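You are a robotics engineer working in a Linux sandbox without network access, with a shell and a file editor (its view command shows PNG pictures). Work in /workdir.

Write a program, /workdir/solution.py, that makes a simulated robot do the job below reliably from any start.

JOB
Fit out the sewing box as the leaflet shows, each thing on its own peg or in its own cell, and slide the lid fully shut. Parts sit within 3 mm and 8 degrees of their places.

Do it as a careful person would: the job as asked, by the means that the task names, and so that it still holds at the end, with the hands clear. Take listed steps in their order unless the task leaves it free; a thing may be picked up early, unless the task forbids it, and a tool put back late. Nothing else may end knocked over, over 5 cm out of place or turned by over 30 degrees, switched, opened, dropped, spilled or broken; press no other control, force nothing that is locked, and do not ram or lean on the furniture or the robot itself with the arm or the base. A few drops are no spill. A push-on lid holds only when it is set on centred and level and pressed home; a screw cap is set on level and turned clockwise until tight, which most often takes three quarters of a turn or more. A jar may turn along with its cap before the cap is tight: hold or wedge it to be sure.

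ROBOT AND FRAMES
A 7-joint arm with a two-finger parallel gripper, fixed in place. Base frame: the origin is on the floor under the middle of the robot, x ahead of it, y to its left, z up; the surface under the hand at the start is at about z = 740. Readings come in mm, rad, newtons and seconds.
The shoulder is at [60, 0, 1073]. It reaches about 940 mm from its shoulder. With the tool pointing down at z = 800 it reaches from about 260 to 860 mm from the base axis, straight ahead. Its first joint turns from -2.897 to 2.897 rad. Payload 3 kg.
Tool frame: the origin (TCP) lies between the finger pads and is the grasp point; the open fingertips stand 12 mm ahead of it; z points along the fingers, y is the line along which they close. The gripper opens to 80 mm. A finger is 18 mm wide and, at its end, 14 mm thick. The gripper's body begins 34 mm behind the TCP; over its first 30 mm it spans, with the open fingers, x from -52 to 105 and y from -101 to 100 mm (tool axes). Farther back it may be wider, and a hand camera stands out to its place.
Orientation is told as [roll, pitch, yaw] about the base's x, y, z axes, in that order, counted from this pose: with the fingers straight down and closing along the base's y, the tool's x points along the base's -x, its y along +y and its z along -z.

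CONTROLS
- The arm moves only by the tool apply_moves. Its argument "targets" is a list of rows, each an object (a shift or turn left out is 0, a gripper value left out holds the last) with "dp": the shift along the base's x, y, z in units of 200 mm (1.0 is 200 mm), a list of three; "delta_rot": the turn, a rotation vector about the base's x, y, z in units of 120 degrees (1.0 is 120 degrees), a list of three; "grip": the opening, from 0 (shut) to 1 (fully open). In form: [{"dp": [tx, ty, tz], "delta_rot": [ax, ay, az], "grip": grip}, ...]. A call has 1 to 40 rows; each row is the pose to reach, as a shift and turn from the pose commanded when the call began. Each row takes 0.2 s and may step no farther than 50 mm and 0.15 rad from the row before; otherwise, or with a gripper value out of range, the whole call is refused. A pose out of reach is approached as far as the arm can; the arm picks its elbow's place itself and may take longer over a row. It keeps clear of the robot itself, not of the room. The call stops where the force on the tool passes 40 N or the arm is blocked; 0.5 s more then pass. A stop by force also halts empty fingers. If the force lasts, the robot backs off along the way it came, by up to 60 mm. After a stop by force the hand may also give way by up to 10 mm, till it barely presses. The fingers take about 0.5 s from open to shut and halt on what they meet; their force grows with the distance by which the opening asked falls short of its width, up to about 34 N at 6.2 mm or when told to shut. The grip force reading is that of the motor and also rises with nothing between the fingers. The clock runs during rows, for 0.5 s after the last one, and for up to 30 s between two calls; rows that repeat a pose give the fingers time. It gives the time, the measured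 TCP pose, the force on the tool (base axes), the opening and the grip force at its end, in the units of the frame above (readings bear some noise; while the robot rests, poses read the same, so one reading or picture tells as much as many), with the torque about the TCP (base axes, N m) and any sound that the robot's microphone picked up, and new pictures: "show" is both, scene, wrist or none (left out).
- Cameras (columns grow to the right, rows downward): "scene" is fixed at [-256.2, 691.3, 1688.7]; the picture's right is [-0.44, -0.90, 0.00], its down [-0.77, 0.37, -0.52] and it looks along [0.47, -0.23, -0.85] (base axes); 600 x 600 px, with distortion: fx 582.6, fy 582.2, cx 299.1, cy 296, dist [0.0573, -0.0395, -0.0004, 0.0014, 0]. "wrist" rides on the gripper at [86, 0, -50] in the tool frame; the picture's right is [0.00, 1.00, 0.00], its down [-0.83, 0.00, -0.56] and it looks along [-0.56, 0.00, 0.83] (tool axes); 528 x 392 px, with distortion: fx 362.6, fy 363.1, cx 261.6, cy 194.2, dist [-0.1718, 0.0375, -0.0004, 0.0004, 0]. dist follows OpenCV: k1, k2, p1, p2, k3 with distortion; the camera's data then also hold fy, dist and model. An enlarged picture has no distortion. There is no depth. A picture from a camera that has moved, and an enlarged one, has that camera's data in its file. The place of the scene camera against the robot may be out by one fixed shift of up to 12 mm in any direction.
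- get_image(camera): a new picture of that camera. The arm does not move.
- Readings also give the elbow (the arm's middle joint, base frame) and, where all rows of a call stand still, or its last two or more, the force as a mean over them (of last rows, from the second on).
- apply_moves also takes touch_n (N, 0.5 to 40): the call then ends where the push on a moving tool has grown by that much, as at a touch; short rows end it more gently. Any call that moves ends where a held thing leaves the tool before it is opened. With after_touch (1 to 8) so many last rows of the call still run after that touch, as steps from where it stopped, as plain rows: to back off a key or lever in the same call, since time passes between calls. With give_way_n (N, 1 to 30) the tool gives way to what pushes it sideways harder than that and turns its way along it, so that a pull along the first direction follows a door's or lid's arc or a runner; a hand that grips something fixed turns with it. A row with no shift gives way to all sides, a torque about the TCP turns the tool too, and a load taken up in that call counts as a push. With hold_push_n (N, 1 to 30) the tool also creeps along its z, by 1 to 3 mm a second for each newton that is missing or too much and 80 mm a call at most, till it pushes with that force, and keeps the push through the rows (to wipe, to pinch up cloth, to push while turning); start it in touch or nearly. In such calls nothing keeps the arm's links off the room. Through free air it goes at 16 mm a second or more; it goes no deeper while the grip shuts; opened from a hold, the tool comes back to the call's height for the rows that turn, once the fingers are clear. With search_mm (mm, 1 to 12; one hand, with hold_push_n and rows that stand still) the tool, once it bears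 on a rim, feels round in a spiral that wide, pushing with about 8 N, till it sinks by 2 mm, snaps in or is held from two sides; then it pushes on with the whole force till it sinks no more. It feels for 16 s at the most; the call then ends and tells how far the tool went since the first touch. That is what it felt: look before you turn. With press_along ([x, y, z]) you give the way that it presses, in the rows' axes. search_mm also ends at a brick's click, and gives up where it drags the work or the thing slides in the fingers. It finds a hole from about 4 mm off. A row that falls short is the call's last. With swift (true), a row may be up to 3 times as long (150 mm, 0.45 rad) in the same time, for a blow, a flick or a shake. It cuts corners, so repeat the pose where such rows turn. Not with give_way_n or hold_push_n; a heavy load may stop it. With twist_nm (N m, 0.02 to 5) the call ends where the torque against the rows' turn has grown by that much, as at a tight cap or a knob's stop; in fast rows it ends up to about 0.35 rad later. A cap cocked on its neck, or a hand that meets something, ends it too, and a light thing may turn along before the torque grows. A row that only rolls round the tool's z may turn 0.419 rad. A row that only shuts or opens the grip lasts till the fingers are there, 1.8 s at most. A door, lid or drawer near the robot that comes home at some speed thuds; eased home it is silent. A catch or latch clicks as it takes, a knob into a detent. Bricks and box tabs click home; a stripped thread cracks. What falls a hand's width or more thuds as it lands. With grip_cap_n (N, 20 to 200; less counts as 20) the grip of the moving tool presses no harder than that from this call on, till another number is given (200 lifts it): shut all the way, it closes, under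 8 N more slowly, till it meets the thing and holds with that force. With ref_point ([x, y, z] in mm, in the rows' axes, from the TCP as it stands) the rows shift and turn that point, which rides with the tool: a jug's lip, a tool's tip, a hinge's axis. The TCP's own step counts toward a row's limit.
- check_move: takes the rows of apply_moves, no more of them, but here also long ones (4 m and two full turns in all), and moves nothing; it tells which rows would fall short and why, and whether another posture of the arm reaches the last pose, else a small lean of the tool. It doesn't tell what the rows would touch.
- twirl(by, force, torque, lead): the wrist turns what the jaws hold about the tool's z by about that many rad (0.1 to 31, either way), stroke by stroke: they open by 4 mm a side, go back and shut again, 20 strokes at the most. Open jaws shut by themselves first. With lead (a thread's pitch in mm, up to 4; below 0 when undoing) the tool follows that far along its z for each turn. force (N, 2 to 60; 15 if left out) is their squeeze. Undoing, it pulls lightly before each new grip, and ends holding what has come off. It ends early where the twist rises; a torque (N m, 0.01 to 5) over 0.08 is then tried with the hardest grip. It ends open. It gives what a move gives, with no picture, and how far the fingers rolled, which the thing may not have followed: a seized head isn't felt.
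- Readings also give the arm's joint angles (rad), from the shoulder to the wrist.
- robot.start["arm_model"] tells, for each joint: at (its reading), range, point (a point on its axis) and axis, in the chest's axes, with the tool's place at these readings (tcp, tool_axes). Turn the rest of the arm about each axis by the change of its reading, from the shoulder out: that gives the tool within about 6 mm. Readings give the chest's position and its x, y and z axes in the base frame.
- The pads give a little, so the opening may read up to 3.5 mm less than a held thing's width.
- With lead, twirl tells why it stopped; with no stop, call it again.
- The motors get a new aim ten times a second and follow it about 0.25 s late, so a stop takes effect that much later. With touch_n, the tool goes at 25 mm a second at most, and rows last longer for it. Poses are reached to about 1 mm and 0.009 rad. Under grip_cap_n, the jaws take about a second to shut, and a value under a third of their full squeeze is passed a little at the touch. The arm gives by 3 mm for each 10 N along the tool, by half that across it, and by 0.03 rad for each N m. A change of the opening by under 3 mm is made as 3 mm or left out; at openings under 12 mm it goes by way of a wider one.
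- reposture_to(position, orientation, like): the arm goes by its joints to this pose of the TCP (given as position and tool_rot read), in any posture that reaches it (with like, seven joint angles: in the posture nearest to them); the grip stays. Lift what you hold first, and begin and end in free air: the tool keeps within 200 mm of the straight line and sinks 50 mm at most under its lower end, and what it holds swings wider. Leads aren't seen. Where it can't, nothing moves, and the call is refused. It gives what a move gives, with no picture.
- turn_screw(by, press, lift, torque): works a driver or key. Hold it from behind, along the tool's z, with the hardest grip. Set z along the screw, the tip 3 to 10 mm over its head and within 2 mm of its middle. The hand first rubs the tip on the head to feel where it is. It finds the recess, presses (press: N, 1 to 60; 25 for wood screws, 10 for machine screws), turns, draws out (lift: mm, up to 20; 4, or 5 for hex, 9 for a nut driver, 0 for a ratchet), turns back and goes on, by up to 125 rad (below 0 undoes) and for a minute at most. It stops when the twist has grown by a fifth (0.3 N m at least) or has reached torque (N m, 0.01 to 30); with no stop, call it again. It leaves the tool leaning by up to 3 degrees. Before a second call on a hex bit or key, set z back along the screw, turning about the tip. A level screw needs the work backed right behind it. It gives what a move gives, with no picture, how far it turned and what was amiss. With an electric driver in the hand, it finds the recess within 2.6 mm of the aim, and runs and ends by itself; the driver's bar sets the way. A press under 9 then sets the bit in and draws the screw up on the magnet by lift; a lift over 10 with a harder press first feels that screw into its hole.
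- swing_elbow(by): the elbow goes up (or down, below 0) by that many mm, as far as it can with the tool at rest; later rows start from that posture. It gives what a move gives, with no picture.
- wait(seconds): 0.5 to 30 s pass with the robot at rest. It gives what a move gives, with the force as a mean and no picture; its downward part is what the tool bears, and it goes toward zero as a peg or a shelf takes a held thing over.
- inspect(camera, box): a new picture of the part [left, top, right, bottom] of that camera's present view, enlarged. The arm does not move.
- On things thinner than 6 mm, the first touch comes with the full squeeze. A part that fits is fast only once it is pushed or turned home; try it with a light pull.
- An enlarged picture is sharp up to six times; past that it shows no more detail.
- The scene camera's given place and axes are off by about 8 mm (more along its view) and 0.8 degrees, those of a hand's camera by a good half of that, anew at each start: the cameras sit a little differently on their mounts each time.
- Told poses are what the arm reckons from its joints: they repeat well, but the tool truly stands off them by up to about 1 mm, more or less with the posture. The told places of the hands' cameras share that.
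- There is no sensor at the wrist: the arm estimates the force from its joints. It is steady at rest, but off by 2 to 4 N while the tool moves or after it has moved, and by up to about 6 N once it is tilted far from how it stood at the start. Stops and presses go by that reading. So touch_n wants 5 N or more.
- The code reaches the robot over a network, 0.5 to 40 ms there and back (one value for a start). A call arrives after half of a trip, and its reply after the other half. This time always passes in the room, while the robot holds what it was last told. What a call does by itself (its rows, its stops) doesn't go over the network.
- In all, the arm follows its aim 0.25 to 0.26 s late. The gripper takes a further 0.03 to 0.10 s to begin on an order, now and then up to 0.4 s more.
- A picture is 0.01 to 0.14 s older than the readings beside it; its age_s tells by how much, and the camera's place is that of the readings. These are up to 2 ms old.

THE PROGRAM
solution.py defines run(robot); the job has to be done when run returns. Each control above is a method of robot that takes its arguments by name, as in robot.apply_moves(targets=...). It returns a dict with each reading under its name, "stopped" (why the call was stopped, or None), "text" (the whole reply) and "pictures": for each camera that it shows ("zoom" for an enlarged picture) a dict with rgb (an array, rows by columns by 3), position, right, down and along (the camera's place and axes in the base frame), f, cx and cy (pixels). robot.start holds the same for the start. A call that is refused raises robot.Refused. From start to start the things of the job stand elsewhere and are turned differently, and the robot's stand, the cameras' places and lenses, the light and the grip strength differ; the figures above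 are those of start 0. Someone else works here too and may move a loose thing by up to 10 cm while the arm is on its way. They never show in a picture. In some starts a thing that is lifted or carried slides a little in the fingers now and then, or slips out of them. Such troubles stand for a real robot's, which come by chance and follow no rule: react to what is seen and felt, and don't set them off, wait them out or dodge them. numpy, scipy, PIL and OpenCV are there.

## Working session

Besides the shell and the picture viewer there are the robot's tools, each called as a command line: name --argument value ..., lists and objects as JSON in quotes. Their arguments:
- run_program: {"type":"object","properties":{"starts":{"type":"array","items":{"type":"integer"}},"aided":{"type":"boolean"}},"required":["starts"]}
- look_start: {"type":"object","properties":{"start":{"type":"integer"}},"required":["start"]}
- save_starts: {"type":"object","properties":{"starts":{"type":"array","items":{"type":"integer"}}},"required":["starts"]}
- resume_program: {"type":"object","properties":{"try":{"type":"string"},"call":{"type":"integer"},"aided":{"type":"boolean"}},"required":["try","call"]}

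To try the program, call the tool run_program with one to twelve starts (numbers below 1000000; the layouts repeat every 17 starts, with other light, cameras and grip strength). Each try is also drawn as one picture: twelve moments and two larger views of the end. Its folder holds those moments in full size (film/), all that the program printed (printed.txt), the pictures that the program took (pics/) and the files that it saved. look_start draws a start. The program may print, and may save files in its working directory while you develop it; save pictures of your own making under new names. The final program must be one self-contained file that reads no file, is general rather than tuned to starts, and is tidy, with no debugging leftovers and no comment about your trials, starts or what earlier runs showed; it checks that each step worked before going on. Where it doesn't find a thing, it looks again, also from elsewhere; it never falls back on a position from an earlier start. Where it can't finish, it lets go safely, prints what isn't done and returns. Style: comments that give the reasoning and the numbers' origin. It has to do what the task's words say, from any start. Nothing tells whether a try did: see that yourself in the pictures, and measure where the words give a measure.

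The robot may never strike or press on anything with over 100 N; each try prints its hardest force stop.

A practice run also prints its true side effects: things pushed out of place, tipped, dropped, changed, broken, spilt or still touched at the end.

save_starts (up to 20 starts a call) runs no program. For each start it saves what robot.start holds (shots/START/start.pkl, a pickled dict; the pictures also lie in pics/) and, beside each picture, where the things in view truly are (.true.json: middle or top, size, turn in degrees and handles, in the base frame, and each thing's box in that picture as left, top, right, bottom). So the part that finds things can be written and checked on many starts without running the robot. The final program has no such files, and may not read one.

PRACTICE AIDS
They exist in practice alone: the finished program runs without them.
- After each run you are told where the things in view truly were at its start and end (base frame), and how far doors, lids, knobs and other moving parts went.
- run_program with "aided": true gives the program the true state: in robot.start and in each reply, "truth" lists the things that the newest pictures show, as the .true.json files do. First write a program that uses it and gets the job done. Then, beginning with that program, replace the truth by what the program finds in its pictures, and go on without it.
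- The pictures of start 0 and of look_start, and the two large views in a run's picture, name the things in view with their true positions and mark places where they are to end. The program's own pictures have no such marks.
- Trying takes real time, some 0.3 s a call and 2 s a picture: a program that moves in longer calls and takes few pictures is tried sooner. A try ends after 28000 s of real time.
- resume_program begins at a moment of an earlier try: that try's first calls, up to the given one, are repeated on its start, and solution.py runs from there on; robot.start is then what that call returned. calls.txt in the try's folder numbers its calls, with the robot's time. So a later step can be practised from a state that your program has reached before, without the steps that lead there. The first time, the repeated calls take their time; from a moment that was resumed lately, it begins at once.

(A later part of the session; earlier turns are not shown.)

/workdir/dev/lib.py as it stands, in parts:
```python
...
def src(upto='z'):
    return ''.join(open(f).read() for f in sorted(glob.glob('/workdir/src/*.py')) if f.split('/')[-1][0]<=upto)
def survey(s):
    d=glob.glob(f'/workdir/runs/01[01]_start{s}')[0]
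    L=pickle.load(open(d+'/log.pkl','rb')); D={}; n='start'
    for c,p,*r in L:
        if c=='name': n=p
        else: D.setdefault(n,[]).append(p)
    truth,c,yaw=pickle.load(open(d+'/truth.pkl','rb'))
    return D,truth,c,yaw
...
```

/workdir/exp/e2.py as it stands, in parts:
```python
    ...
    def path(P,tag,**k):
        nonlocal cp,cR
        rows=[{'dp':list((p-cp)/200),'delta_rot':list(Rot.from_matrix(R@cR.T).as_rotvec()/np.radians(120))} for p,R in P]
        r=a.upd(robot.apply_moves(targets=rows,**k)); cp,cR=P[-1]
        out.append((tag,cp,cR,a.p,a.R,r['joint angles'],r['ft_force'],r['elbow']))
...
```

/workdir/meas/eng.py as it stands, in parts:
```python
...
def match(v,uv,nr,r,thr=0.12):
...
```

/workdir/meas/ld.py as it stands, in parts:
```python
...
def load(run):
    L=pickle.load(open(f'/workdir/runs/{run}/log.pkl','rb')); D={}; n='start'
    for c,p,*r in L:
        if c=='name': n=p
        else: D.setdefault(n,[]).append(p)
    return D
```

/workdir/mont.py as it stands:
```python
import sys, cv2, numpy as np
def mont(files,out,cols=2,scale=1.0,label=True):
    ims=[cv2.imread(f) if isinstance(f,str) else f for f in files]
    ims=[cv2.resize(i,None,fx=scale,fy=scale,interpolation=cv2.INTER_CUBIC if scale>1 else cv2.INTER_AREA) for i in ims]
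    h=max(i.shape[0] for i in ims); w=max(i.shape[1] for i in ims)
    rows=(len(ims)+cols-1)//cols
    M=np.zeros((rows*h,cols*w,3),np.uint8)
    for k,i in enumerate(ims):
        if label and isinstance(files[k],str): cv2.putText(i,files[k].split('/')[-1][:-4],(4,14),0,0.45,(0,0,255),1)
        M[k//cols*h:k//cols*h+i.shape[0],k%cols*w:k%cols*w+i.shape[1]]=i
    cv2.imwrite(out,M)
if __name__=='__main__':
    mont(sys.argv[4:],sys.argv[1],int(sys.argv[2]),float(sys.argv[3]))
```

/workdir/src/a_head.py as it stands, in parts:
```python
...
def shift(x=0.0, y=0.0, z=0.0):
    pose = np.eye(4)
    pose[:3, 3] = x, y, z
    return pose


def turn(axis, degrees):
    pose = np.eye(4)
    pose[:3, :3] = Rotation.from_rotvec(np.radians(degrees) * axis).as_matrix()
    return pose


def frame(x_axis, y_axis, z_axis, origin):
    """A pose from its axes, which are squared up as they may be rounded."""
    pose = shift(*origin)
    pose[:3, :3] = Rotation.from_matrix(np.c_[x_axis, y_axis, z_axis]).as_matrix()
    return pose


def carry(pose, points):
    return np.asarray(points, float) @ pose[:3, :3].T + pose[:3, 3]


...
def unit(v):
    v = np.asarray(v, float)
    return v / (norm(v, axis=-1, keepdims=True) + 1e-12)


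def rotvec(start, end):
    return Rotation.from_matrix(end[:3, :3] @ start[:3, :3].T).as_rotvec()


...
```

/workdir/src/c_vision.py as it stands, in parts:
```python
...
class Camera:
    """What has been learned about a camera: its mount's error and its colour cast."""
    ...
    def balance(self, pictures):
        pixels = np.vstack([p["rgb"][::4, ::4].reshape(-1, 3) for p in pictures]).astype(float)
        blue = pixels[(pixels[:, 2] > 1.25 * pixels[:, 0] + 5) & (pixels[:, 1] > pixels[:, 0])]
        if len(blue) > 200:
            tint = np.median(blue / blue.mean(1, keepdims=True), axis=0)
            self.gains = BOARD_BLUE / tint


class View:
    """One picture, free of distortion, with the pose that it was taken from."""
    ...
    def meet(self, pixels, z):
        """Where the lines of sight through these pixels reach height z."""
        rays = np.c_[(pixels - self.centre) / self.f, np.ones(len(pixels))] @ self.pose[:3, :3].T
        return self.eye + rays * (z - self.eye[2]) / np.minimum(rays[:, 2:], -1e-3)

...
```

```bash
cd /workdir; cat dev/lib.py dev/t1.py dev/t4.py exp/base.py exp/e5.py
```

```text
import sys,pickle,glob,json,time
sys.path.insert(0,'/workdir'); sys.path.insert(0,'/workdir/meas')
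from mont import mont
import numpy as np
np.set_printoptions(suppress=True,precision=2,linewidth=220)
def src(upto='z'):
    return ''.join(open(f).read() for f in sorted(glob.glob('/workdir/src/*.py')) if f.split('/')[-1][0]<=upto)
def survey(s):
    d=glob.glob(f'/workdir/runs/01[01]_start{s}')[0]
    L=pickle.load(open(d+'/log.pkl','rb')); D={}; n='start'
    for c,p,*r in L:
        if c=='name': n=p
        else: D.setdefault(n,[]).append(p)
    truth,c,yaw=pickle.load(open(d+'/truth.pkl','rb'))
    return D,truth,c,yaw
def draw(view,items,scale=1,crop=None):
    """items: (shape,pose)"""
    import cv2
    from numpy.linalg import inv
    im=view.rgb[:,:,::-1]; o=np.zeros(2)
    if crop is not None:
        c=view.project(np.array(crop[0],float)); h=int(crop[1]*view.scale(np.array(crop[0],float))); o=np.round(c-h)
        im=cv2.getRectSubPix(np.ascontiguousarray(im),(2*h+1,2*h+1),(float(o[0]+h),float(o[1]+h))); scale=crop[2]/(2*h+1)
    im=cv2.resize(im,None,fx=scale,fy=scale,interpolation=cv2.INTER_CUBIC)
    for shape,pose in items:
        P=shape.outline((inv(pose)@np.r_[view.eye,1])[:3])[0]; P=P@pose[:3,:3].T+pose[:3,3]; P=P[view.sees(P)]
        for u in view.project(P)-o:
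            cv2.circle(im,tuple(np.round(((u+.5)*scale-.5)*16).astype(int)),8,(0,255,0),-1,cv2.LINE_AA,4)
    return im
from lib import *
exec(src('c'))
box=box_shape(); out={}
for s in range(17,34):
    D,truth,c,yaw=survey(s); cam=Camera(); cam.balance(D['survey'])
    t=truth[0]; P=shift(*t['centre'][:2],749)@turn(Z,t['yaw'])
    V=[View(p,cam,80) for p in D['box']+D['survey']]; V=[v for v in V if v.sees(carry(P,box.edges[:,:3])).mean()>.4]
    t0=time.time(); Q=calibrate(cam,box,P,V); dt=time.time()-t0
    al=[refine(box,Q,[v],spread_of(1,[.01,.01,.3])) for v in V]
    print(s,len(V),Q[:3,3]-P[:3,3],np.degrees(rotvec(P,Q)),cam.error[:3,3],rotvec(np.eye(4),cam.error)*1000,'scatter',np.std([a[:3,3] for a in al],0),np.std([np.degrees(rotvec(P,a)[2]) for a in al]).round(2),round(dt,1))
    out[s]=(cam.error,Q)
pickle.dump(out,open('cal.pkl','wb'))
mont([draw(v,[(box,Q)]) for v in V[:6]],'/workdir/v/a.png',3,.9)
from lib import *
exec(src('d'))
cal=pickle.load(open('cal.pkl','rb'))
N={'long divider':LONG,'short divider':SHORT,'brass thimble':THIMBLE,'bobbin block':BLOCK,'cream bobbin':BOBBIN,'red pincushion':CUSHION,'round tape measure':TAPE,**{k.colour+' silk reel':k for k in REELS}}
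for s in map(int,sys.argv[1:]):
    D,truth,c,yaw=survey(s); cam=Camera(); cam.balance(D['survey']); cam.error,B=cal[s]
    V=[View(p,cam,80) for p in D['survey']]; things=[Thing(BOX,B)]; off=B[:3,3]-[*truth[0]['centre'][:2],749]
    F=inv(shift(*c)@turn(Z,yaw-90))
    def allowed(P):
        q=carry(F,P); ok=(abs(q[:,0])<520)&(q[:,1]>-225)&(q[:,1]<330)
        for t in things[1:]: ok[ok]=~t.shape.holds(carry(inv(t.pose),P[ok]))
        return ok
    line=[]; T0=time.time()
    for kind,n in [(RACK,1),(LID,1),(LONG,1),(SHORT,2),(BLOCK,1),(TAPE,1),(CUSHION,1)]+[(k,1) for k in REELS]+[(THIMBLE,1),(BOBBIN,4)]:
        t0=time.time(); R=search(kind,V,B[2,3],allowed,things,4+5*n); txt=''
        for sc,P in R[:n]:
            th=Thing(kind,P); things.append(th); tr=[t for t in truth if N.get(t['name']) is kind]; txt+=f' {sc:.2f}'
            if tr:
                t=min(tr,key=lambda t:norm(th.middle-off-t['centre'])); d=norm(th.middle-off-t['centre']); tl=angle(P[:3,2],Z)
                if kind in REELS+[BOBBIN,SHORT]: tl=min(tl,180-tl)
                bad=d>3 or abs(tl-t['tilt'])>6 or (kind is LONG and abs(wrap(heading(P[:3,0])-t['yaw']))>5)
                if bad: txt+=f"[!d{d:.0f} tilt{tl:.0f}/{t['tilt']}"+(f" yaw{wrap(heading(P[:3,0])-t['yaw']):.0f}" if kind is LONG else '')+']'
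        line.append(f"{kind.name[:5]}{txt}"+(f'({R[n][0]:.2f})' if len(R)>n else '')+('MISSING' if len(R)<n else '')+(f' {time.time()-t0:.0f}s' if time.time()-t0>3 else ''))
    print(s,f'{time.time()-T0:.0f}s',' | '.join(line),flush=True)
    mont([draw(v,[(t.shape,t.pose) for t in things[1:]]) for v in V],f'/workdir/v/s{s}.png',4,.8)
import numpy as np, pickle, time
from scipy.spatial.transform import Rotation as Rot
R0=np.diag([-1.,1,-1])
def ori(yaw,pitch=0,roll=0):
    return Rot.from_euler('xyz',[roll,pitch,yaw],degrees=True).as_matrix()@R0
class A:
    def __init__(s,robot):
        s.r=robot; s.log=[]; s.upd(robot.start)
    def upd(s,r):
        if 'position' in r:
            s.last=r; s.p=np.array(r['position'],float); s.R=Rot.from_euler('xyz',r['tool_rot']).as_matrix()@R0
        for c,pic in r.get('pictures',{}).items():
            s.log.append((c,pic,s.p.copy(),s.R.copy(),s.last['gripper_width']))
        return r
    def go(s,q,R=None,grip=None,hold=0,step=45,**k):
        R=s.R if R is None else R
        q=np.array(q,float); rv=Rot.from_matrix(R@s.R.T).as_rotvec()
        n=int(max(np.linalg.norm(q-s.p)/step,np.linalg.norm(rv)/0.14))+1
        rows=[{'dp':list((q-s.p)*i/n/200),'delta_rot':list(rv*i/n/np.radians(120))} for i in range(1,n+1)]
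        rows+=[dict(rows[-1])]*hold
        if grip is not None:
            for r in rows: r['grip']=grip/80
        r=s.upd(s.r.apply_moves(targets=rows,**k))
        s.err=(np.round(s.p-q,2),np.round(Rot.from_matrix(s.R@R.T).as_rotvec()*1000,1))
        return r
    def look(s,pt,yaw,pitch,d,**k):
        R=ori(yaw,pitch); cam=np.array(pt)-R@np.array([-.5623,0,.827])*d
        return s.go(cam-R@np.array([85.5,0,-50]),R,hold=2,**k)
    def zoom(s,pt,half,cam='wrist'):
        if cam=='wrist':
            c=s.p+s.R@np.array([85.5,0,-50]); M=s.R@np.array([[0,1,0],[-.827,0,-.5623],[-.5623,0,.827]]).T; P=s.r.start['pictures']['wrist']
        else:
            P=s.r.start['pictures']['scene']; c=P['position']; M=np.array([P['right'],P['down'],P['along']]).T
        x=(np.array(pt)-c)@M; u=x[:2]/x[2]; u=u*(1+P['dist'][0]*u@u+P['dist'][1]*(u@u)**2)*P['f']+[P['cx'],P['cy']]
        h=half/x[2]*P['f']; H,W=P['rgb'].shape[:2]; hv=h*H/W
        u[0]=np.clip(u[0],h,W-h); u[1]=np.clip(u[1],hv,H-hv)
        return s.upd(s.r.inspect(camera=cam,box=[max(0,int(u[0]-h)),max(0,int(u[1]-hv)),min(W,int(u[0]+h)),min(H,int(u[1]+hv))]))
    def pic(s,cam='wrist'): return s.upd(s.r.get_image(camera=cam))
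    def save(s): pickle.dump(s.log,open('log.pkl','wb'))
    def fly(s,p,yaw,pitch=0,roll=0,**k):
        """yaw is unwrapped by the caller; s.ypr holds the last"""
        y0=np.array(getattr(s,'ypr',(0,0,0)),float); y1=np.array([yaw,pitch,roll],float); p=np.array(p,float)
        n=int(max(np.linalg.norm(p-s.p)/45,np.abs(y1-y0).sum()/7))+1; p0=s.p.copy()
        for a in range(0,n,36):
            rows=[]
            for i in range(a+1,min(n,a+36)+1):
                R=ori(*(y0+(y1-y0)*i/n)); q=p0+(p-p0)*i/n
                rows.append({'dp':list((q-s.p)/200),'delta_rot':list(Rot.from_matrix(R@s.R.T).as_rotvec()/np.radians(120))})
            r=s.upd(s.r.apply_moves(targets=rows,**k))
        s.ypr=y1; s.err=np.round(s.p-p,1)
        return r
import cv2
def run(robot):
    a=A(robot); P=robot.start['pictures']['scene']
    hsv=cv2.cvtColor(cv2.GaussianBlur(P['rgb'],(0,0),1.5),cv2.COLOR_RGB2HSV)
    m=((hsv[...,0]>92)&(hsv[...,0]<120)&(hsv[...,1]>70)).astype(np.uint8)
    m=cv2.morphologyEx(m,cv2.MORPH_OPEN,np.ones((3,3)))
    n,lab,st,_=cv2.connectedComponentsWithStats(m); keep=[i for i in range(1,n) if st[i,4]>0.15*st[1:,4].max()]
    vv,uu=np.nonzero(np.isin(lab,keep)); d=np.c_[(uu-P['cx'])/P['f'],(vv-P['cy'])/P['f'],np.ones(len(uu))]@np.array([P['right'],P['down'],P['along']])
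    X=P['position']+d*((749-P['position'][2])/d[:,2:]); (cx,cy),(w,h),ang=cv2.minAreaRect(X[:,:2].astype(np.float32))
    if w<h: ang+=90; w,h=h,w
    u=np.array([np.cos(np.radians(ang)),np.sin(np.radians(ang)),0]); v=np.array([-u[1],u[0],0]); c=np.array([cx,cy,0])
    if v@c<0: u,v=-u,-v
    yaw=np.degrees(np.arctan2(v[1],v[0])); print('mat',c,w,h,yaw)
    B=lambda x,y,z:c+u*x+v*y+[0,0,z]
    truth=robot.start['truth']; truth=truth['things'] if isinstance(truth,dict) else truth
    pickle.dump((truth,c,yaw),open('truth.pkl','wb'))
    def look(name,pt,yw,pitch,d):
        R=ori(yw,pitch); tp=np.array(pt)-R@np.array([-.5623,0,.827])*d-R@np.array([85.5,0,-50])
        a.log.append(('name',name,0,0,0))
        r=a.fly(tp,yw,pitch); a.go(a.p,hold=1) if 0 else None; a.pic()
        if r['stopped'] or abs(a.err).max()>3: print(name,yw,pitch,r['stopped'],a.err)
    def far(name,pt,yw,pitch,d):
        while True:
            R=ori(yw,pitch); tp=np.array(pt)-R@np.array([-.5623,0,.827])*d-R@np.array([85.5,0,-50])
            w=tp-207*R[:,2]-[60,0,1073]; t=w-(w@R[:,2])*R[:,2]
            if np.linalg.norm(w-88*t/np.linalg.norm(t))<690 or pitch<-25: break
            pitch-=3
        look(name,pt,yw,pitch,d)
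    for x in (345,115,-115,-345): far('survey',B(x,-110,745),yaw,30,340)
    for x in (-345,-115,115,345): far('survey',B(x,170,745),yaw,25,370)
    b=np.array(truth[0]['centre'])
    for dy,p in ((-75,5),(-40,35),(0,-10),(45,30),(90,0),(130,25)): far('box',b,yaw+dy,p,290)
    a.fly(B(100,0,1000),yaw,0)
    odd=[t for t in truth[1:] if t['tilt']>5 or t['name']=='brass thimble' or t['name']=='long divider' or ('bobbin' in t['name'] and t['foot_top_z'][0]<745)]
    odd.sort(key=lambda t:-(np.array(t['centre'])@u))
    for t in odd:
        p=np.array(t['centre']); az=np.degrees(np.arctan2(p[1],p[0]-60))
        for dy in (-35,35): far(t['name'],p,az+dy,8,230)
    a.save()
```

```bash
cd /workdir; cat mont.py; cat dev/o1.txt dev/o2.txt; ls shots shots/1 shots/1/pics; python3 - <<'E'
import sys; sys.path.insert(0,'/workdir/dev')
from lib import *
import cv2
ims=[]
for s in (18,20,23,28,30,31):
    D,truth,c,yaw=survey(s); ims.append(D['start'][0]['rgb'][:,:,::-1] if D['start'][0]['rgb'].shape[0]==600 else D['start'][1]['rgb'][:,:,::-1])
    print(s,[t['name'] for t in truth if 'reel' not in t['name'] and 'bobbin' not in t['name']] if s==18 else '')
mont(ims,'/workdir/v/a.png',3,.9)
E
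```

```text
import sys, cv2, numpy as np
def mont(files,out,cols=2,scale=1.0,label=True):
    ims=[cv2.imread(f) if isinstance(f,str) else f for f in files]
    ims=[cv2.resize(i,None,fx=scale,fy=scale,interpolation=cv2.INTER_CUBIC if scale>1 else cv2.INTER_AREA) for i in ims]
    h=max(i.shape[0] for i in ims); w=max(i.shape[1] for i in ims)
    rows=(len(ims)+cols-1)//cols
    M=np.zeros((rows*h,cols*w,3),np.uint8)
    for k,i in enumerate(ims):
        if label and isinstance(files[k],str): cv2.putText(i,files[k].split('/')[-1][:-4],(4,14),0,0.45,(0,0,255),1)
        M[k//cols*h:k//cols*h+i.shape[0],k%cols*w:k%cols*w+i.shape[1]]=i
    cv2.imwrite(out,M)
if __name__=='__main__':
    mont(sys.argv[4:],sys.argv[1],int(sys.argv[2]),float(sys.argv[3]))
17 194s divid 0.42(0.09) 4s | lid 0.58(0.41) 73s | long  0.39[!d31 tilt173/0 yaw180](0.11) 16s | short 0.53[!d145 tilt0/0] 0.50[!d134 tilt0/0](0.42) 16s | bobbi 0.56(0.12) 6s | tape  0.52(0.22) | pincu 0.53 | pink  0.60(0.12) 4s | orang 0.66(0.02) | green 0.60 | purpl 0.58 | thimb 0.61[!d1 tilt6/0](0.17) 3s | bobbi 0.68 0.66 0.62 0.57(0.30) 64s
19 342s divid 0.45(0.11) 9s | lid 0.73(0.21) 161s | long  0.51[!d9 tilt180/0 yaw180](0.08) 42s | short 0.50 0.49(0.17) 27s | bobbi 0.60(0.00) 12s | tape  0.73(0.21) 4s | pincu 0.57 | pink  0.60(0.16) 6s | orang 0.73(0.09) | green 0.64(0.07) | purpl 0.69(0.06) 3s | thimb 0.72(0.15) 5s | bobbi 0.78 0.74 0.70 0.43[!d236 tilt58/0](0.43) 68s
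18 123s divid 0.45(0.02) 3s | lid 0.66(0.19) 48s | long  0.52[!d1 tilt180/0 yaw180](0.00) 11s | short 0.48 0.48(0.00) 8s | bobbi 0.56(0.09) 4s | tape  0.64(0.20) | pincu 0.58[!d5 tilt19/0] | pink  0.61(0.13) 3s | orang 0.50[!d1 tilt83/90](0.13) | green 0.65 | purpl 0.64(0.07) | thimb 0.22[!d669 tilt84/0](0.21) | bobbi 0.72 0.71 0.64 0.63(0.43) 40s
20 334s divid 0.41(0.10) 9s | lid 0.60(0.30) 152s | long  0.54(0.13) 44s | short 0.48 0.45(0.00) 29s | bobbi 0.62(0.10) 11s | tape  0.61(0.24) 3s | pincu 0.64[!d1 tilt8/0] | pink  0.61 5s | orang 0.66 | green 0.60 | purpl 0.54(0.15) | thimb 0.58(0.27) 5s | bobbi 0.72 0.71 0.71 0.69(0.41) 67s
shots:
0
1
10
11
12
13
14
15
16
2
3
4
5
6
7
8
9

shots/1:
pics
start.pkl

shots/1/pics:
000_scene.json
000_scene.png
000_scene.true.json
000_wrist.json
000_wrist.png
000_wrist.true.json
18 ['walnut sewing box', 'long divider', 'short divider', 'short divider', 'brass thimble', 'red pincushion', 'round tape measure']
20 
23 
28 
30 
31 
```

View /workdir/v/a.png

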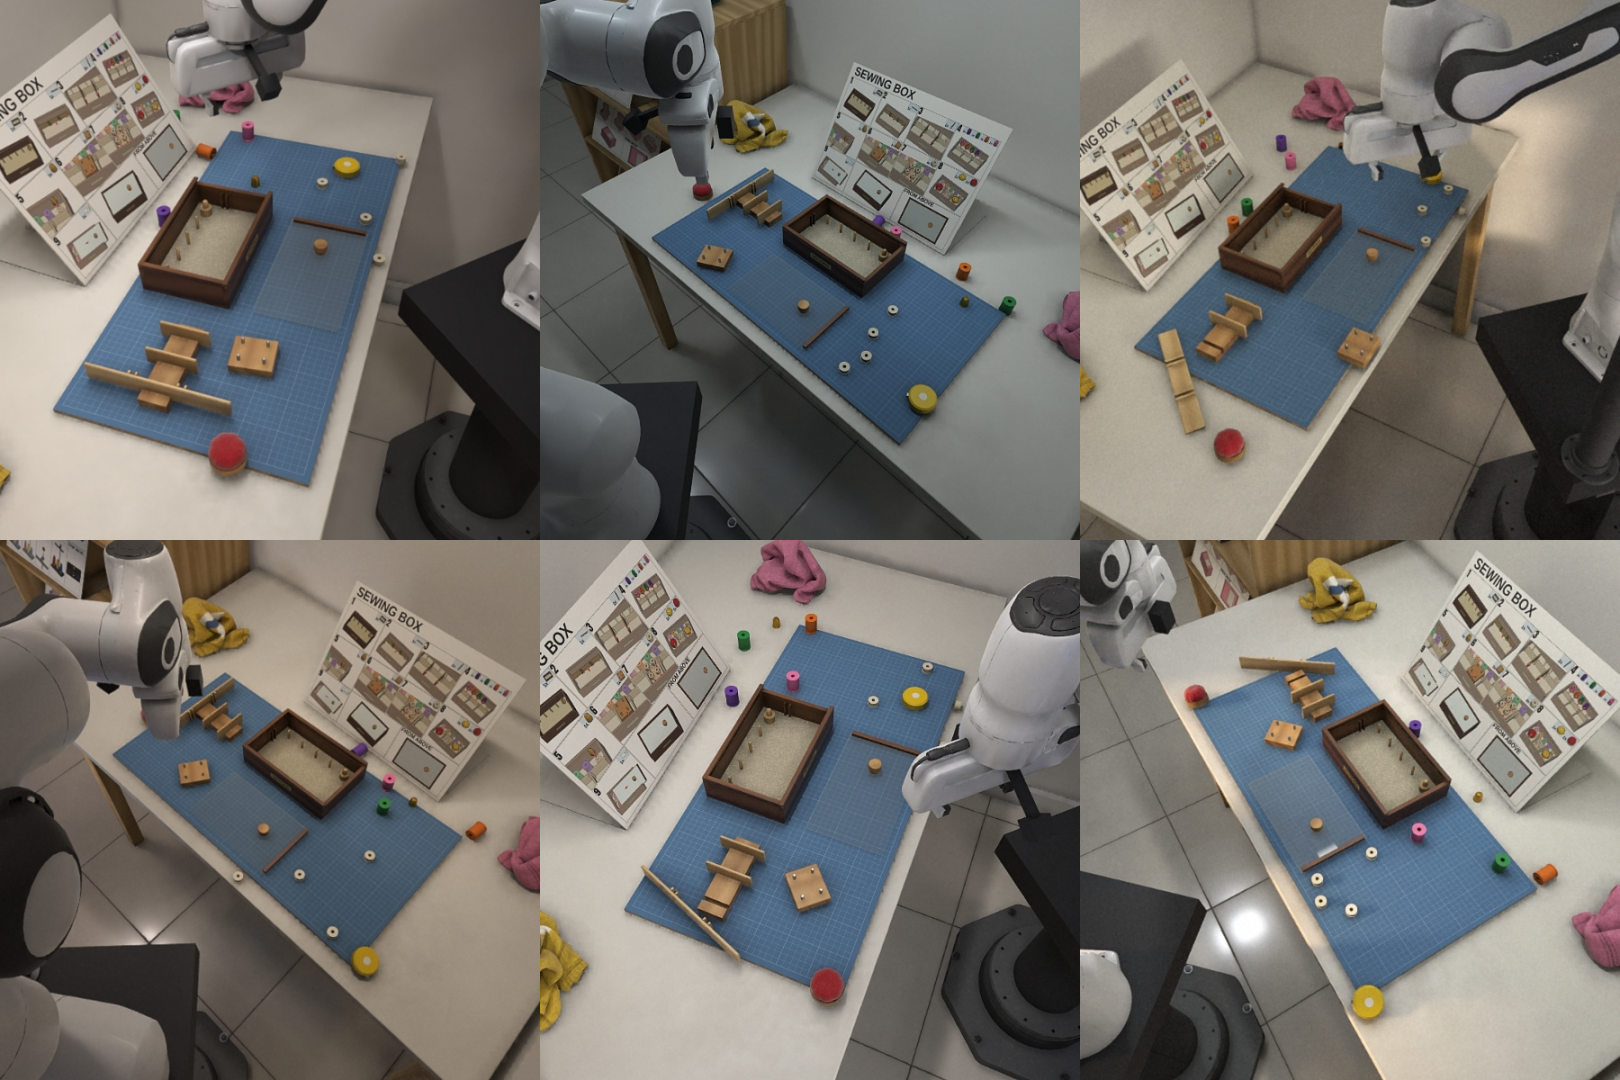

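```bash
cd /workdir/dev; cat > t5.py <<'E'
from lib import *
exec(src('d'))
cal=pickle.load(open('cal.pkl','rb'))
def cloud(views):
    sift=cv2.SIFT_create(); F=[sift.detectAndCompute(v.rgb,v.valid.astype(np.uint8)) for v in views]; out=[]
    for (a,(ka,da)),(b,(kb,db)) in itertools.combinations(zip(views,F),2):
        M=cv2.BFMatcher(crossCheck=True).match(da,db)
        u=unit(a.meet(np.array([ka[m.queryIdx].pt for m in M]),0)-a.eye); w=unit(b.meet(np.array([kb[m.trainIdx].pt for m in M]),0)-b.eye)
        n=np.cross(u,w); gap=abs(unit(n)@(b.eye-a.eye)); t=(np.cross(b.eye-a.eye,w)*n).sum(1)/(n*n).sum(1)
        out.append((a.eye+u*t[:,None])[(gap<1.2)&(t>50)])
    return np.vstack(out)
for s in range(17,34):
    D,truth,c,yaw=survey(s); cam=Camera(); cam.balance(D['survey']); cam.error,B=cal[s]
    V=[View(p,cam,80) for p in D['survey'][4:]]; t0=time.time()
    F=shift(*c[:2],B[2,3]-9)@turn(Z,yaw-90); P=carry(inv(F),cloud(V)); P=P[(P[:,2]>15)&(P[:,1]>190)&(P[:,1]<520)]
    best=None
    for i in range(300):
        q=P[RANDOM.choice(len(P),3,replace=False)]; n=unit(np.cross(q[1]-q[0],q[2]-q[0])); I=abs((P-q[0])@n)<2.5
        if best is None or I.sum()>best.sum(): best=I
    Q=P[best]; k=np.linalg.lstsq(np.c_[np.ones(len(Q)),Q[:,0],Q[:,2]],Q[:,1],rcond=None)[0]
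    print(s,len(P),len(Q),'foot',k[0].round(1),'yaw',np.degrees(k[1]).round(1),'lean',np.degrees(np.arctan(k[2])).round(1),'x',Q[:,0].min().round(),Q[:,0].max().round(),'z',Q[:,2].min().round(),Q[:,2].max().round(),round(time.time()-t0,1), 'box',carry(inv(F),B[:3,3]))
    if s==20: mont([v.rgb[:,:,::-1] for v in V],'/workdir/v/a.png',4,.7)
E
OMP_NUM_THREADS=1 timeout 300 python3 t5.py
```

```text
17 74 74 foot 220.8 yaw -2.5 lean 29.3 x -235.0 144.0 z 21.0 130.0 0.4 box [10.68 87.46  9.  ]
18 66 66 foot 264.4 yaw -5.4 lean 23.1 x -140.0 202.0 z 20.0 205.0 0.4 box [-19.01 101.8    9.  ]
19 76 61 foot 248.9 yaw 3.5 lean 29.3 x -229.0 153.0 z 18.0 123.0 0.4 box [10.17 91.85  9.  ]
20 88 88 foot 239.2 yaw -2.9 lean 28.3 x -208.0 377.0 z 18.0 133.0 0.4 box [24.97 89.31  9.  ]
21 38 38 foot 271.7 yaw -2.9 lean 21.1 x -429.0 356.0 z 18.0 124.0 0.4 box [12.4  80.15  9.  ]
22 33 33 foot 275.1 yaw 0.7 lean 23.3 x -128.0 232.0 z 19.0 139.0 0.4 box [ -5.5  131.42   9.  ]
23 36 36 foot 273.5 yaw -6.8 lean 25.0 x -213.0 265.0 z 17.0 114.0 0.4 box [ 16.31 114.38   9.  ]
24 72 72 foot 236.5 yaw -3.4 lean 37.9 x -268.0 225.0 z 17.0 175.0 0.4 box [  7.11 147.41   9.  ]
25 41 41 foot 279.0 yaw 2.2 lean 21.7 x -237.0 314.0 z 16.0 119.0 0.5 box [17.38 97.06  9.  ]
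26 83 83 foot 242.8 yaw -3.3 lean 28.1 x -422.0 273.0 z 16.0 129.0 0.5 box [14.84 75.48  9.  ]
27 43 43 foot 254.6 yaw 1.7 lean 32.9 x -165.0 288.0 z 17.0 115.0 0.4 box [ 9.9  86.07  9.  ]
28 104 96 foot 239.1 yaw -4.2 lean 30.5 x -152.0 232.0 z 15.0 124.0 0.4 box [-23.3   90.94   9.  ]
29 80 80 foot 273.7 yaw 7.0 lean 26.3 x -431.0 253.0 z 15.0 120.0 0.4 box [ 0.46 88.22  9.  ]
30 53 53 foot 235.7 yaw 0.8 lean 31.9 x -232.0 242.0 z 17.0 130.0 0.5 box [-23.13  72.65   9.  ]
31 78 78 foot 253.6 yaw -2.8 lean 33.2 x -175.0 368.0 z 17.0 116.0 0.4 box [ 6.36 91.25  9.  ]
32 73 73 foot 242.4 yaw 0.5 lean 27.7 x -182.0 130.0 z 17.0 117.0 0.4 box [-26.79  86.62   9.  ]
33 72 72 foot 294.7 yaw -6.6 lean 27.8 x -438.0 436.0 z 15.0 119.0 0.4 box [ 12.  138.2   9. ]
```

View /workdir/v/a.png

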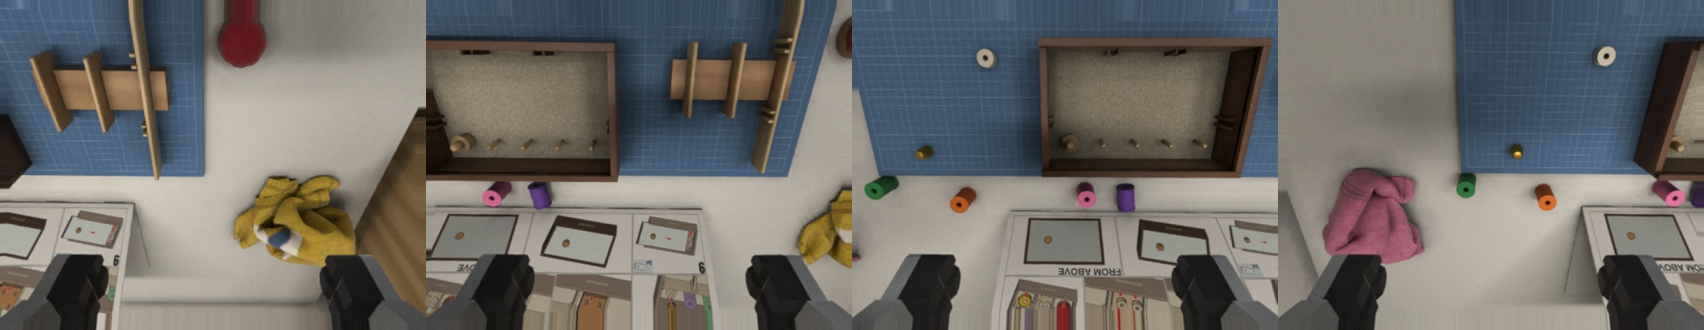

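```bash
cd /workdir/dev; sed -i 's/SIFT_create()/SIFT_create(contrastThreshold=0.01)/; s/if best is None or I.sum()>best.sum()/if norm(n)>.5 and (best is None or I.sum()>best.sum())/' t5.py; OMP_NUM_THREADS=1 timeout 300 python3 t5.py
```

```text
17 119 107 foot 218.8 yaw -2.8 lean 30.0 x -238.0 163.0 z 15.0 130.0 2.9 box [10.68 87.46  9.  ]
18 79 56 foot 259.0 yaw -4.0 lean 30.9 x -141.0 254.0 z 22.0 111.0 3.1 box [-19.01 101.8    9.  ]
19 83 70 foot 248.5 yaw 3.4 lean 29.6 x -229.0 153.0 z 18.0 123.0 1.1 box [10.17 91.85  9.  ]
20 115 97 foot 242.6 yaw -0.8 lean 29.6 x -209.0 142.0 z 15.0 123.0 1.9 box [24.97 89.31  9.  ]
21 44 33 foot 260.8 yaw -3.1 lean 29.7 x -111.0 257.0 z 20.0 125.0 1.8 box [12.4  80.15  9.  ]
22 50 42 foot 268.2 yaw 2.0 lean 28.8 x -139.0 235.0 z 19.0 108.0 2.1 box [ -5.5  131.42   9.  ]
23 43 26 foot 297.2 yaw 4.7 lean 29.4 x -211.0 195.0 z 17.0 109.0 1.4 box [ 16.31 114.38   9.  ]
24 128 109 foot 269.7 yaw 4.1 lean 29.8 x -268.0 26.0 z 15.0 127.0 0.7 box [  7.11 147.41   9.  ]
25 42 37 foot 263.8 yaw 2.1 lean 30.2 x -237.0 146.0 z 16.0 120.0 2.0 box [17.38 97.06  9.  ]
26 88 79 foot 239.4 yaw -3.6 lean 30.0 x -242.0 137.0 z 17.0 129.0 1.5 box [14.84 75.48  9.  ]
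27 61 52 foot 267.8 yaw 7.2 lean 29.9 x -165.0 230.0 z 18.0 115.0 1.6 box [ 9.9  86.07  9.  ]
28 108 97 foot 239.2 yaw -4.2 lean 30.4 x -152.0 232.0 z 15.0 124.0 1.8 box [-23.3   90.94   9.  ]
29 99 75 foot 272.3 yaw 13.2 lean 31.2 x -258.0 105.0 z 15.0 125.0 2.2 box [ 0.46 88.22  9.  ]
30 59 47 foot 245.3 yaw 1.0 lean 29.2 x -232.0 242.0 z 23.0 130.0 2.9 box [-23.13  72.65   9.  ]
31 98 86 foot 261.1 yaw -1.3 lean 29.9 x -175.0 170.0 z 18.0 114.0 2.3 box [ 6.36 91.25  9.  ]
32 86 74 foot 239.5 yaw 0.3 lean 30.0 x -182.0 130.0 z 18.0 117.0 1.7 box [-26.79  86.62   9.  ]
33 90 74 foot 296.1 yaw -7.5 lean 30.4 x -78.0 240.0 z 15.0 113.0 2.3 box [ 12.  138.2   9. ]
```

```bash
cd /workdir/dev; cat > t6.py <<'E'
from lib import *
exec(src('c'))
for s in (17,18,22,27,31):
    d=glob.glob(f'/workdir/runs/01[01]_start{s}')[0]
    L=[l for l in pickle.load(open(d+'/log.pkl','rb')) if l[0]=='wrist']
    A=np.vstack([np.c_[l[3],np.eye(3)] for l in L]); b=np.concatenate([np.array(l[1]['position'])-l[2] for l in L])
    k=np.linalg.lstsq(A,b,rcond=None)[0]
    rv=np.array([rotvec(MOUNT,frame(*(np.array([l[1][q] for q in('right','down','along')])@l[3]),(0,0,0))) for l in L])*1000
    print(s,k,np.std(A@k-b).round(3),rv.mean(0),rv.std(0),L[3][2],L[3][1]['position'],L[3][1]['right'])
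E
python3 t6.py; grep -n -i -A3 "check_move" ../runs/*/calls.txt | head; grep -rn -i "short" ../runs/*/printed.txt | head -8; cat ../runs/010_start17/calls.txt | head -8; ls ../runs/010_start17
```

```text
17 [ 86.24   0.03 -50.63   0.59   0.61  -0.68] 0.17 [-0.6  -1.07 -1.02] [1.35 0.92 0.88] [142.4 535.5 997.9] [ 108.7  501.3 1084.5] [-0.71  0.7   0.  ]
18 [ 86.25  -0.04 -50.6   -0.56  -0.52  -0.6 ] 0.169 [-0.1  -1.33 -0.9 ] [1.05 0.81 0.7 ] [189.4 395.6 998. ] [ 153.8  359.9 1084.4] [-0.71  0.71  0.  ]
22 [ 86.21   0.03 -50.67   0.67   0.69  -0.81] 0.15 [ 0.06 -0.81 -0.5 ] [0.76 0.64 0.69] [155.  531.1 997.1] [ 121.   496.7 1083.5] [-0.71  0.7   0.  ]
27 [ 86.2    0.1  -50.41  -0.76  -0.7   -0.5 ] 0.17 [-0.86  0.61 -0.01] [0.77 0.97 0.44] [249.2 498.1 998. ] [ 213.4  462.3 1084.3] [-0.71  0.7  -0.  ]
31 [ 86.23  -0.04 -50.49   0.72  -0.24  -0.37] 0.156 [-0.46 -0.05 -0.  ] [0.67 0.58 0.79] [216.5 525.3 998.4] [ 182.6  490.3 1085. ] [-0.71  0.71  0.  ]
../runs/003_start0/printed.txt:1:[{'name': 'walnut sewing box', 'centre': [352.0, 571.0, 778.0], 'size': [236.0, 151.0, 59.0], 'yaw': -45.0, 'tilt': 0, 'foot_top_z': [749.0, 808.0]}, {'name': 'long divider', 'centre': [45.0, 808.0, 757.0], 'size': [219.0, 10.0, 34.0], 'yaw': -136.0, 'tilt': 0, 'foot_top_z': [740.0, 774.0]}, {'name': 'short divider', 'centre': [147.0, 719.0, 772.0], 'size': [79.0, 5.0, 34.0], 'yaw': 45.0, 'tilt': 0, 'foot_top_z': [755.0, 789.0]}, {'name': 'short divider', 'centre': [183.0, 684.0, 772.0], 'size': [79.0, 5.0, 34.0], 'yaw': 45.0, 'tilt': 0, 'foot_top_z': [755.0, 789.0]}, {'name': 'pink silk reel', 'centre': [584.0, 426.0, 766.0], 'size': [26.0, 25.0, 34.0], 'yaw': -177.0, 'tilt': 0, 'foot_top_z': [749.0, 783.0]}, {'name': 'orange silk reel', 'centre': [483.0, 467.0, 766.0], 'size': [26.0, 25.0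, 34.0], 'yaw': 160.0, 'tilt': 0, 'foot_top_z': [749.0, 783.0]}, {'name': 'green silk reel', 'centre': [521.0, 532.0, 766.0], 'size': [26.0, 25.0, 34.0], 'yaw': 132.0, 'tilt': 0, 'foot_top_z': [749.0, 783.0]}, {'name': 'purple silk reel', 'centre': [556.0, 488.0, 766.0], 'size': [26.0, 25.0, 34.0], 'yaw': 133.0, 'tilt': 0, 'foot_top_z': [749.0, 783.0]}, {'name': 'brass thimble', 'centre': [694.0, 485.0, 750.0], 'size': [18.0, 17.0, 21.0], 'yaw': -154.0, 'tilt': 0, 'foot_top_z': [740.0, 761.0]}, {'name': 'bobbin block', 'centre': [44.0, 526.0, 763.0], 'size': [56.0, 66.0, 29.0], 'yaw': -111.0, 'tilt': 0, 'foot_top_z': [749.0, 778.0]}, {'name': 'cream bobbin', 'centre': [477.0, 342.0, 755.0], 'size': [20.0, 20.0, 12.0], 'yaw': -30.0, 'tilt': 0, 'foot_top_z': [749.0, 760.0]}, {'name': 'cream bobbin', 'centre': [364.0, 229.0, 755.0], 'size': [20.0, 20.0, 12.0], 'yaw': -158.0, 'tilt': 0, 'foot_top_z': [749.0, 760.0]}, {'name': 'cream bobbin', 'centre': [277.0, 282.0, 755.0], 'size': [20.0, 20.0, 12.0], 'yaw': 14.0, 'tilt': 0, 'foot_top_z': [749.0, 760.0]}, {'name': 'cream bobbin', 'centre': [321.0, 257.0, 755.0], 'size': [20.0, 20.0, 12.0], 'yaw': 167.0, 'tilt': 0, 'foot_top_z': [749.0, 760.0]}, {'name': 'red pincushion', 'centre': [-68.0, 618.0, 767.0], 'size': [50.0, 50.0, 36.0], 'yaw': -21.0, 'tilt': 0, 'foot_top_z': [749.0, 784.0]}, {'name': 'round tape measure', 'centre': [465.0, 176.0, 758.0], 'size': [50.0, 50.0, 18.0], 'yaw': 50.0, 'tilt': 0, 'foot_top_z': [749.0, 767.0]}]
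../runs/003_start0/printed.txt:36:out of reach, approached as far as the arm can: row 4 (row 4: the arm is stretched; short by 3.0 mm and 0.017 rad)
../runs/008_start0/printed.txt:5:short 45 -10 None (array([-205.39,  -76.89,   56.4 ]), array([  30.5,   68.7, -868.5]))
../runs/008_start0/printed.txt:6:short 0 0 None (array([-209.66, -104.8 ,   50.67]), array([  45.3, -126.2,  -87.7]))
../runs/008_start0/printed.txt:7:short 110 30 None (array([-219.1 , -137.77,   54.35]), array([  643.4,  -419.5, -1939.5]))
../runs/008_start0/printed.txt:8:short 170 0 None (array([-252.11, -101.09,   50.67]), array([  195. ,    52.5, -3048.5]))
../runs/008_start0/printed.txt:9:short 135 0 None (array([-244.89,  -90.21,   50.37]), array([  171.7,    -7.3, -2439.6]))
1 2.8 s apply_moves
2 2.9 s get_image
3 4.7 s apply_moves
4 4.8 s get_image
5 7.3 s apply_moves
6 7.3 s get_image
7 9.8 s apply_moves
8 9.8 s get_image
calls.txt
film
film.png
log.pkl
pics
printed.txt
solution.py
truth.pkl
```

```bash
cd /workdir; python3 - <<'E'
import pickle,numpy as np
for s in (0,5):
    d=pickle.load(open(f'shots/{s}/start.pkl','rb'))
    print({k:(v if k not in('pictures','text') else '...') for k,v in d.items() if s==0 or k in('position','chest position','joint angles')})
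print({k:v for k,v in d['pictures']['wrist'].items() if k!='rgb'})
print([pickle.load(open(f'shots/{s}/start.pkl','rb'))['chest position'] for s in range(17)])
E
grep -n "check_move" exp/*.py; sed -n 30,40p runs/003_start0/printed.txt | cut -c1-400
```

```text
{'stopped': None, 'text': '...', 'clock': 0.0, 'position': [444.0, 326.9, 1092.1], 'tool_rot': [0.0, 0.0, 0.0], 'ft_force': [0.0, 0.0, 0.0], 'ft_torque': [0.0, 0.0, 0.0], 'gripper_width': 80.1, 'grip_force': 0.0, 'joint angles': [0.675, -0.145, 0.028, 2.18, 0.003, 1.107, 0.702], 'elbow': [87.0, 23.8, 1398.0], 'chest position': [0.1, 0.1, 1073.1], 'chest axes': [[1.0, 0.0, 0.0], [0.0, 1.0, 0.0], [0.0, 0.0, 1.0]], 'pictures': '...', 'arm_model': {'at': [0.67614, -0.14469, 0.02793, 2.18027, 0.00436, 1.10654, 0.7018], 'range': [[-2.86234, 2.86234], [-1.72788, 1.72788], [-2.86234, 2.86234], [0.10472, 3.03687], [-2.86234, 2.86234], [-0.57596, 3.12414], [-3.64774, 2.07694]], 'point': [[60.0, 0.0, 0.0], [60.0, 0.0, 0.0], [24.5, -28.5, 312.7], [86.7, 24.4, 324.6], [376.8, 270.1, 226.2], [376.8, 270.1, 226.2], [444.0, 326.9, 119.2]], 'axis': [[0.0, 0.0, 1.0], [-0.6258, 0.78, 0.0], [-0.1125, -0.0903, 0.9895], [-0.6472, 0.7623, -0.004], [0.6827, 0.5772, -0.4482], [-0.6457, 0.7636, -0.0001], [-0.0003, -0.0004, -1.0]], 'slides': [False, False, False, False, False, False, False], 'tcp': [443.9, 326.9, 19.2], 'tool_axes': [[-1.0, -0.0001, 0.0003], [-0.0001, 1.0, -0.0004], [-0.0003, -0.0004, -1.0]]}}
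{'position': [315.4, 462.6, 1086.9], 'joint angles': [1.033, -0.068, 0.031, 2.108, 0.002, 1.101, 1.065], 'chest position': [0.0, 0.0, 1072.9]}
{'position': array([ 229.5,  461.4, 1136.7]), 'right': array([1.e-03, 1.e+00, 5.e-04]), 'down': array([ 0.8269, -0.0011,  0.5623]), 'along': array([ 5.623e-01, -1.000e-04, -8.269e-01]), 'f': 362.6, 'cx': 261.6, 'cy': 194.2, 'fy': 363.1, 'dist': array([-0.1718,  0.0375, -0.0004,  0.0004,  0.    ]), 'model': 'radial', 'age_s': 0.035}
[[0.1, 0.1, 1073.1], [-0.0, 0.0, 1073.0], [-0.0, -0.0, 1073.1], [0.0, -0.1, 1073.1], [-0.1, 0.1, 1072.7], [0.0, 0.0, 1072.9], [0.1, -0.1, 1073.1], [0.0, 0.1, 1073.0], [0.0, -0.0, 1073.2], [-0.1, -0.0, 1073.1], [0.0, 0.1, 1072.8], [-0.2, -0.1, 1072.9], [0.0, -0.0, 1073.2], [0.2, 0.0, 1073.1], [-0.0, -0.0, 1073.1], [0.0, 0.0, 1073.2], [-0.1, 0.1, 1073.1]]
ft_force: [-3.0, -0.3, 0.0]
ft_torque: [-0.13, -0.29, 0.01]
gripper_width: 80.1
grip_force: 0.0
joint angles: [0.948, 1.197, 0.283, 0.504, -0.108, 1.941, 0.318]
elbow: [229.9, 276.0, 1115.0]
out of reach, approached as far as the arm can: row 4 (row 4: the arm is stretched; short by 3.0 mm and 0.017 rad)
joints allow a turn about the tool's z of: [1.745, -4.014]
chest position: [0.1, 0.1, 1073.1]
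chest axes: [[1.0, 0.0, 0.0], [0.0, 1.0, 0.0], [0.0, 0.0, 1.0]]
```

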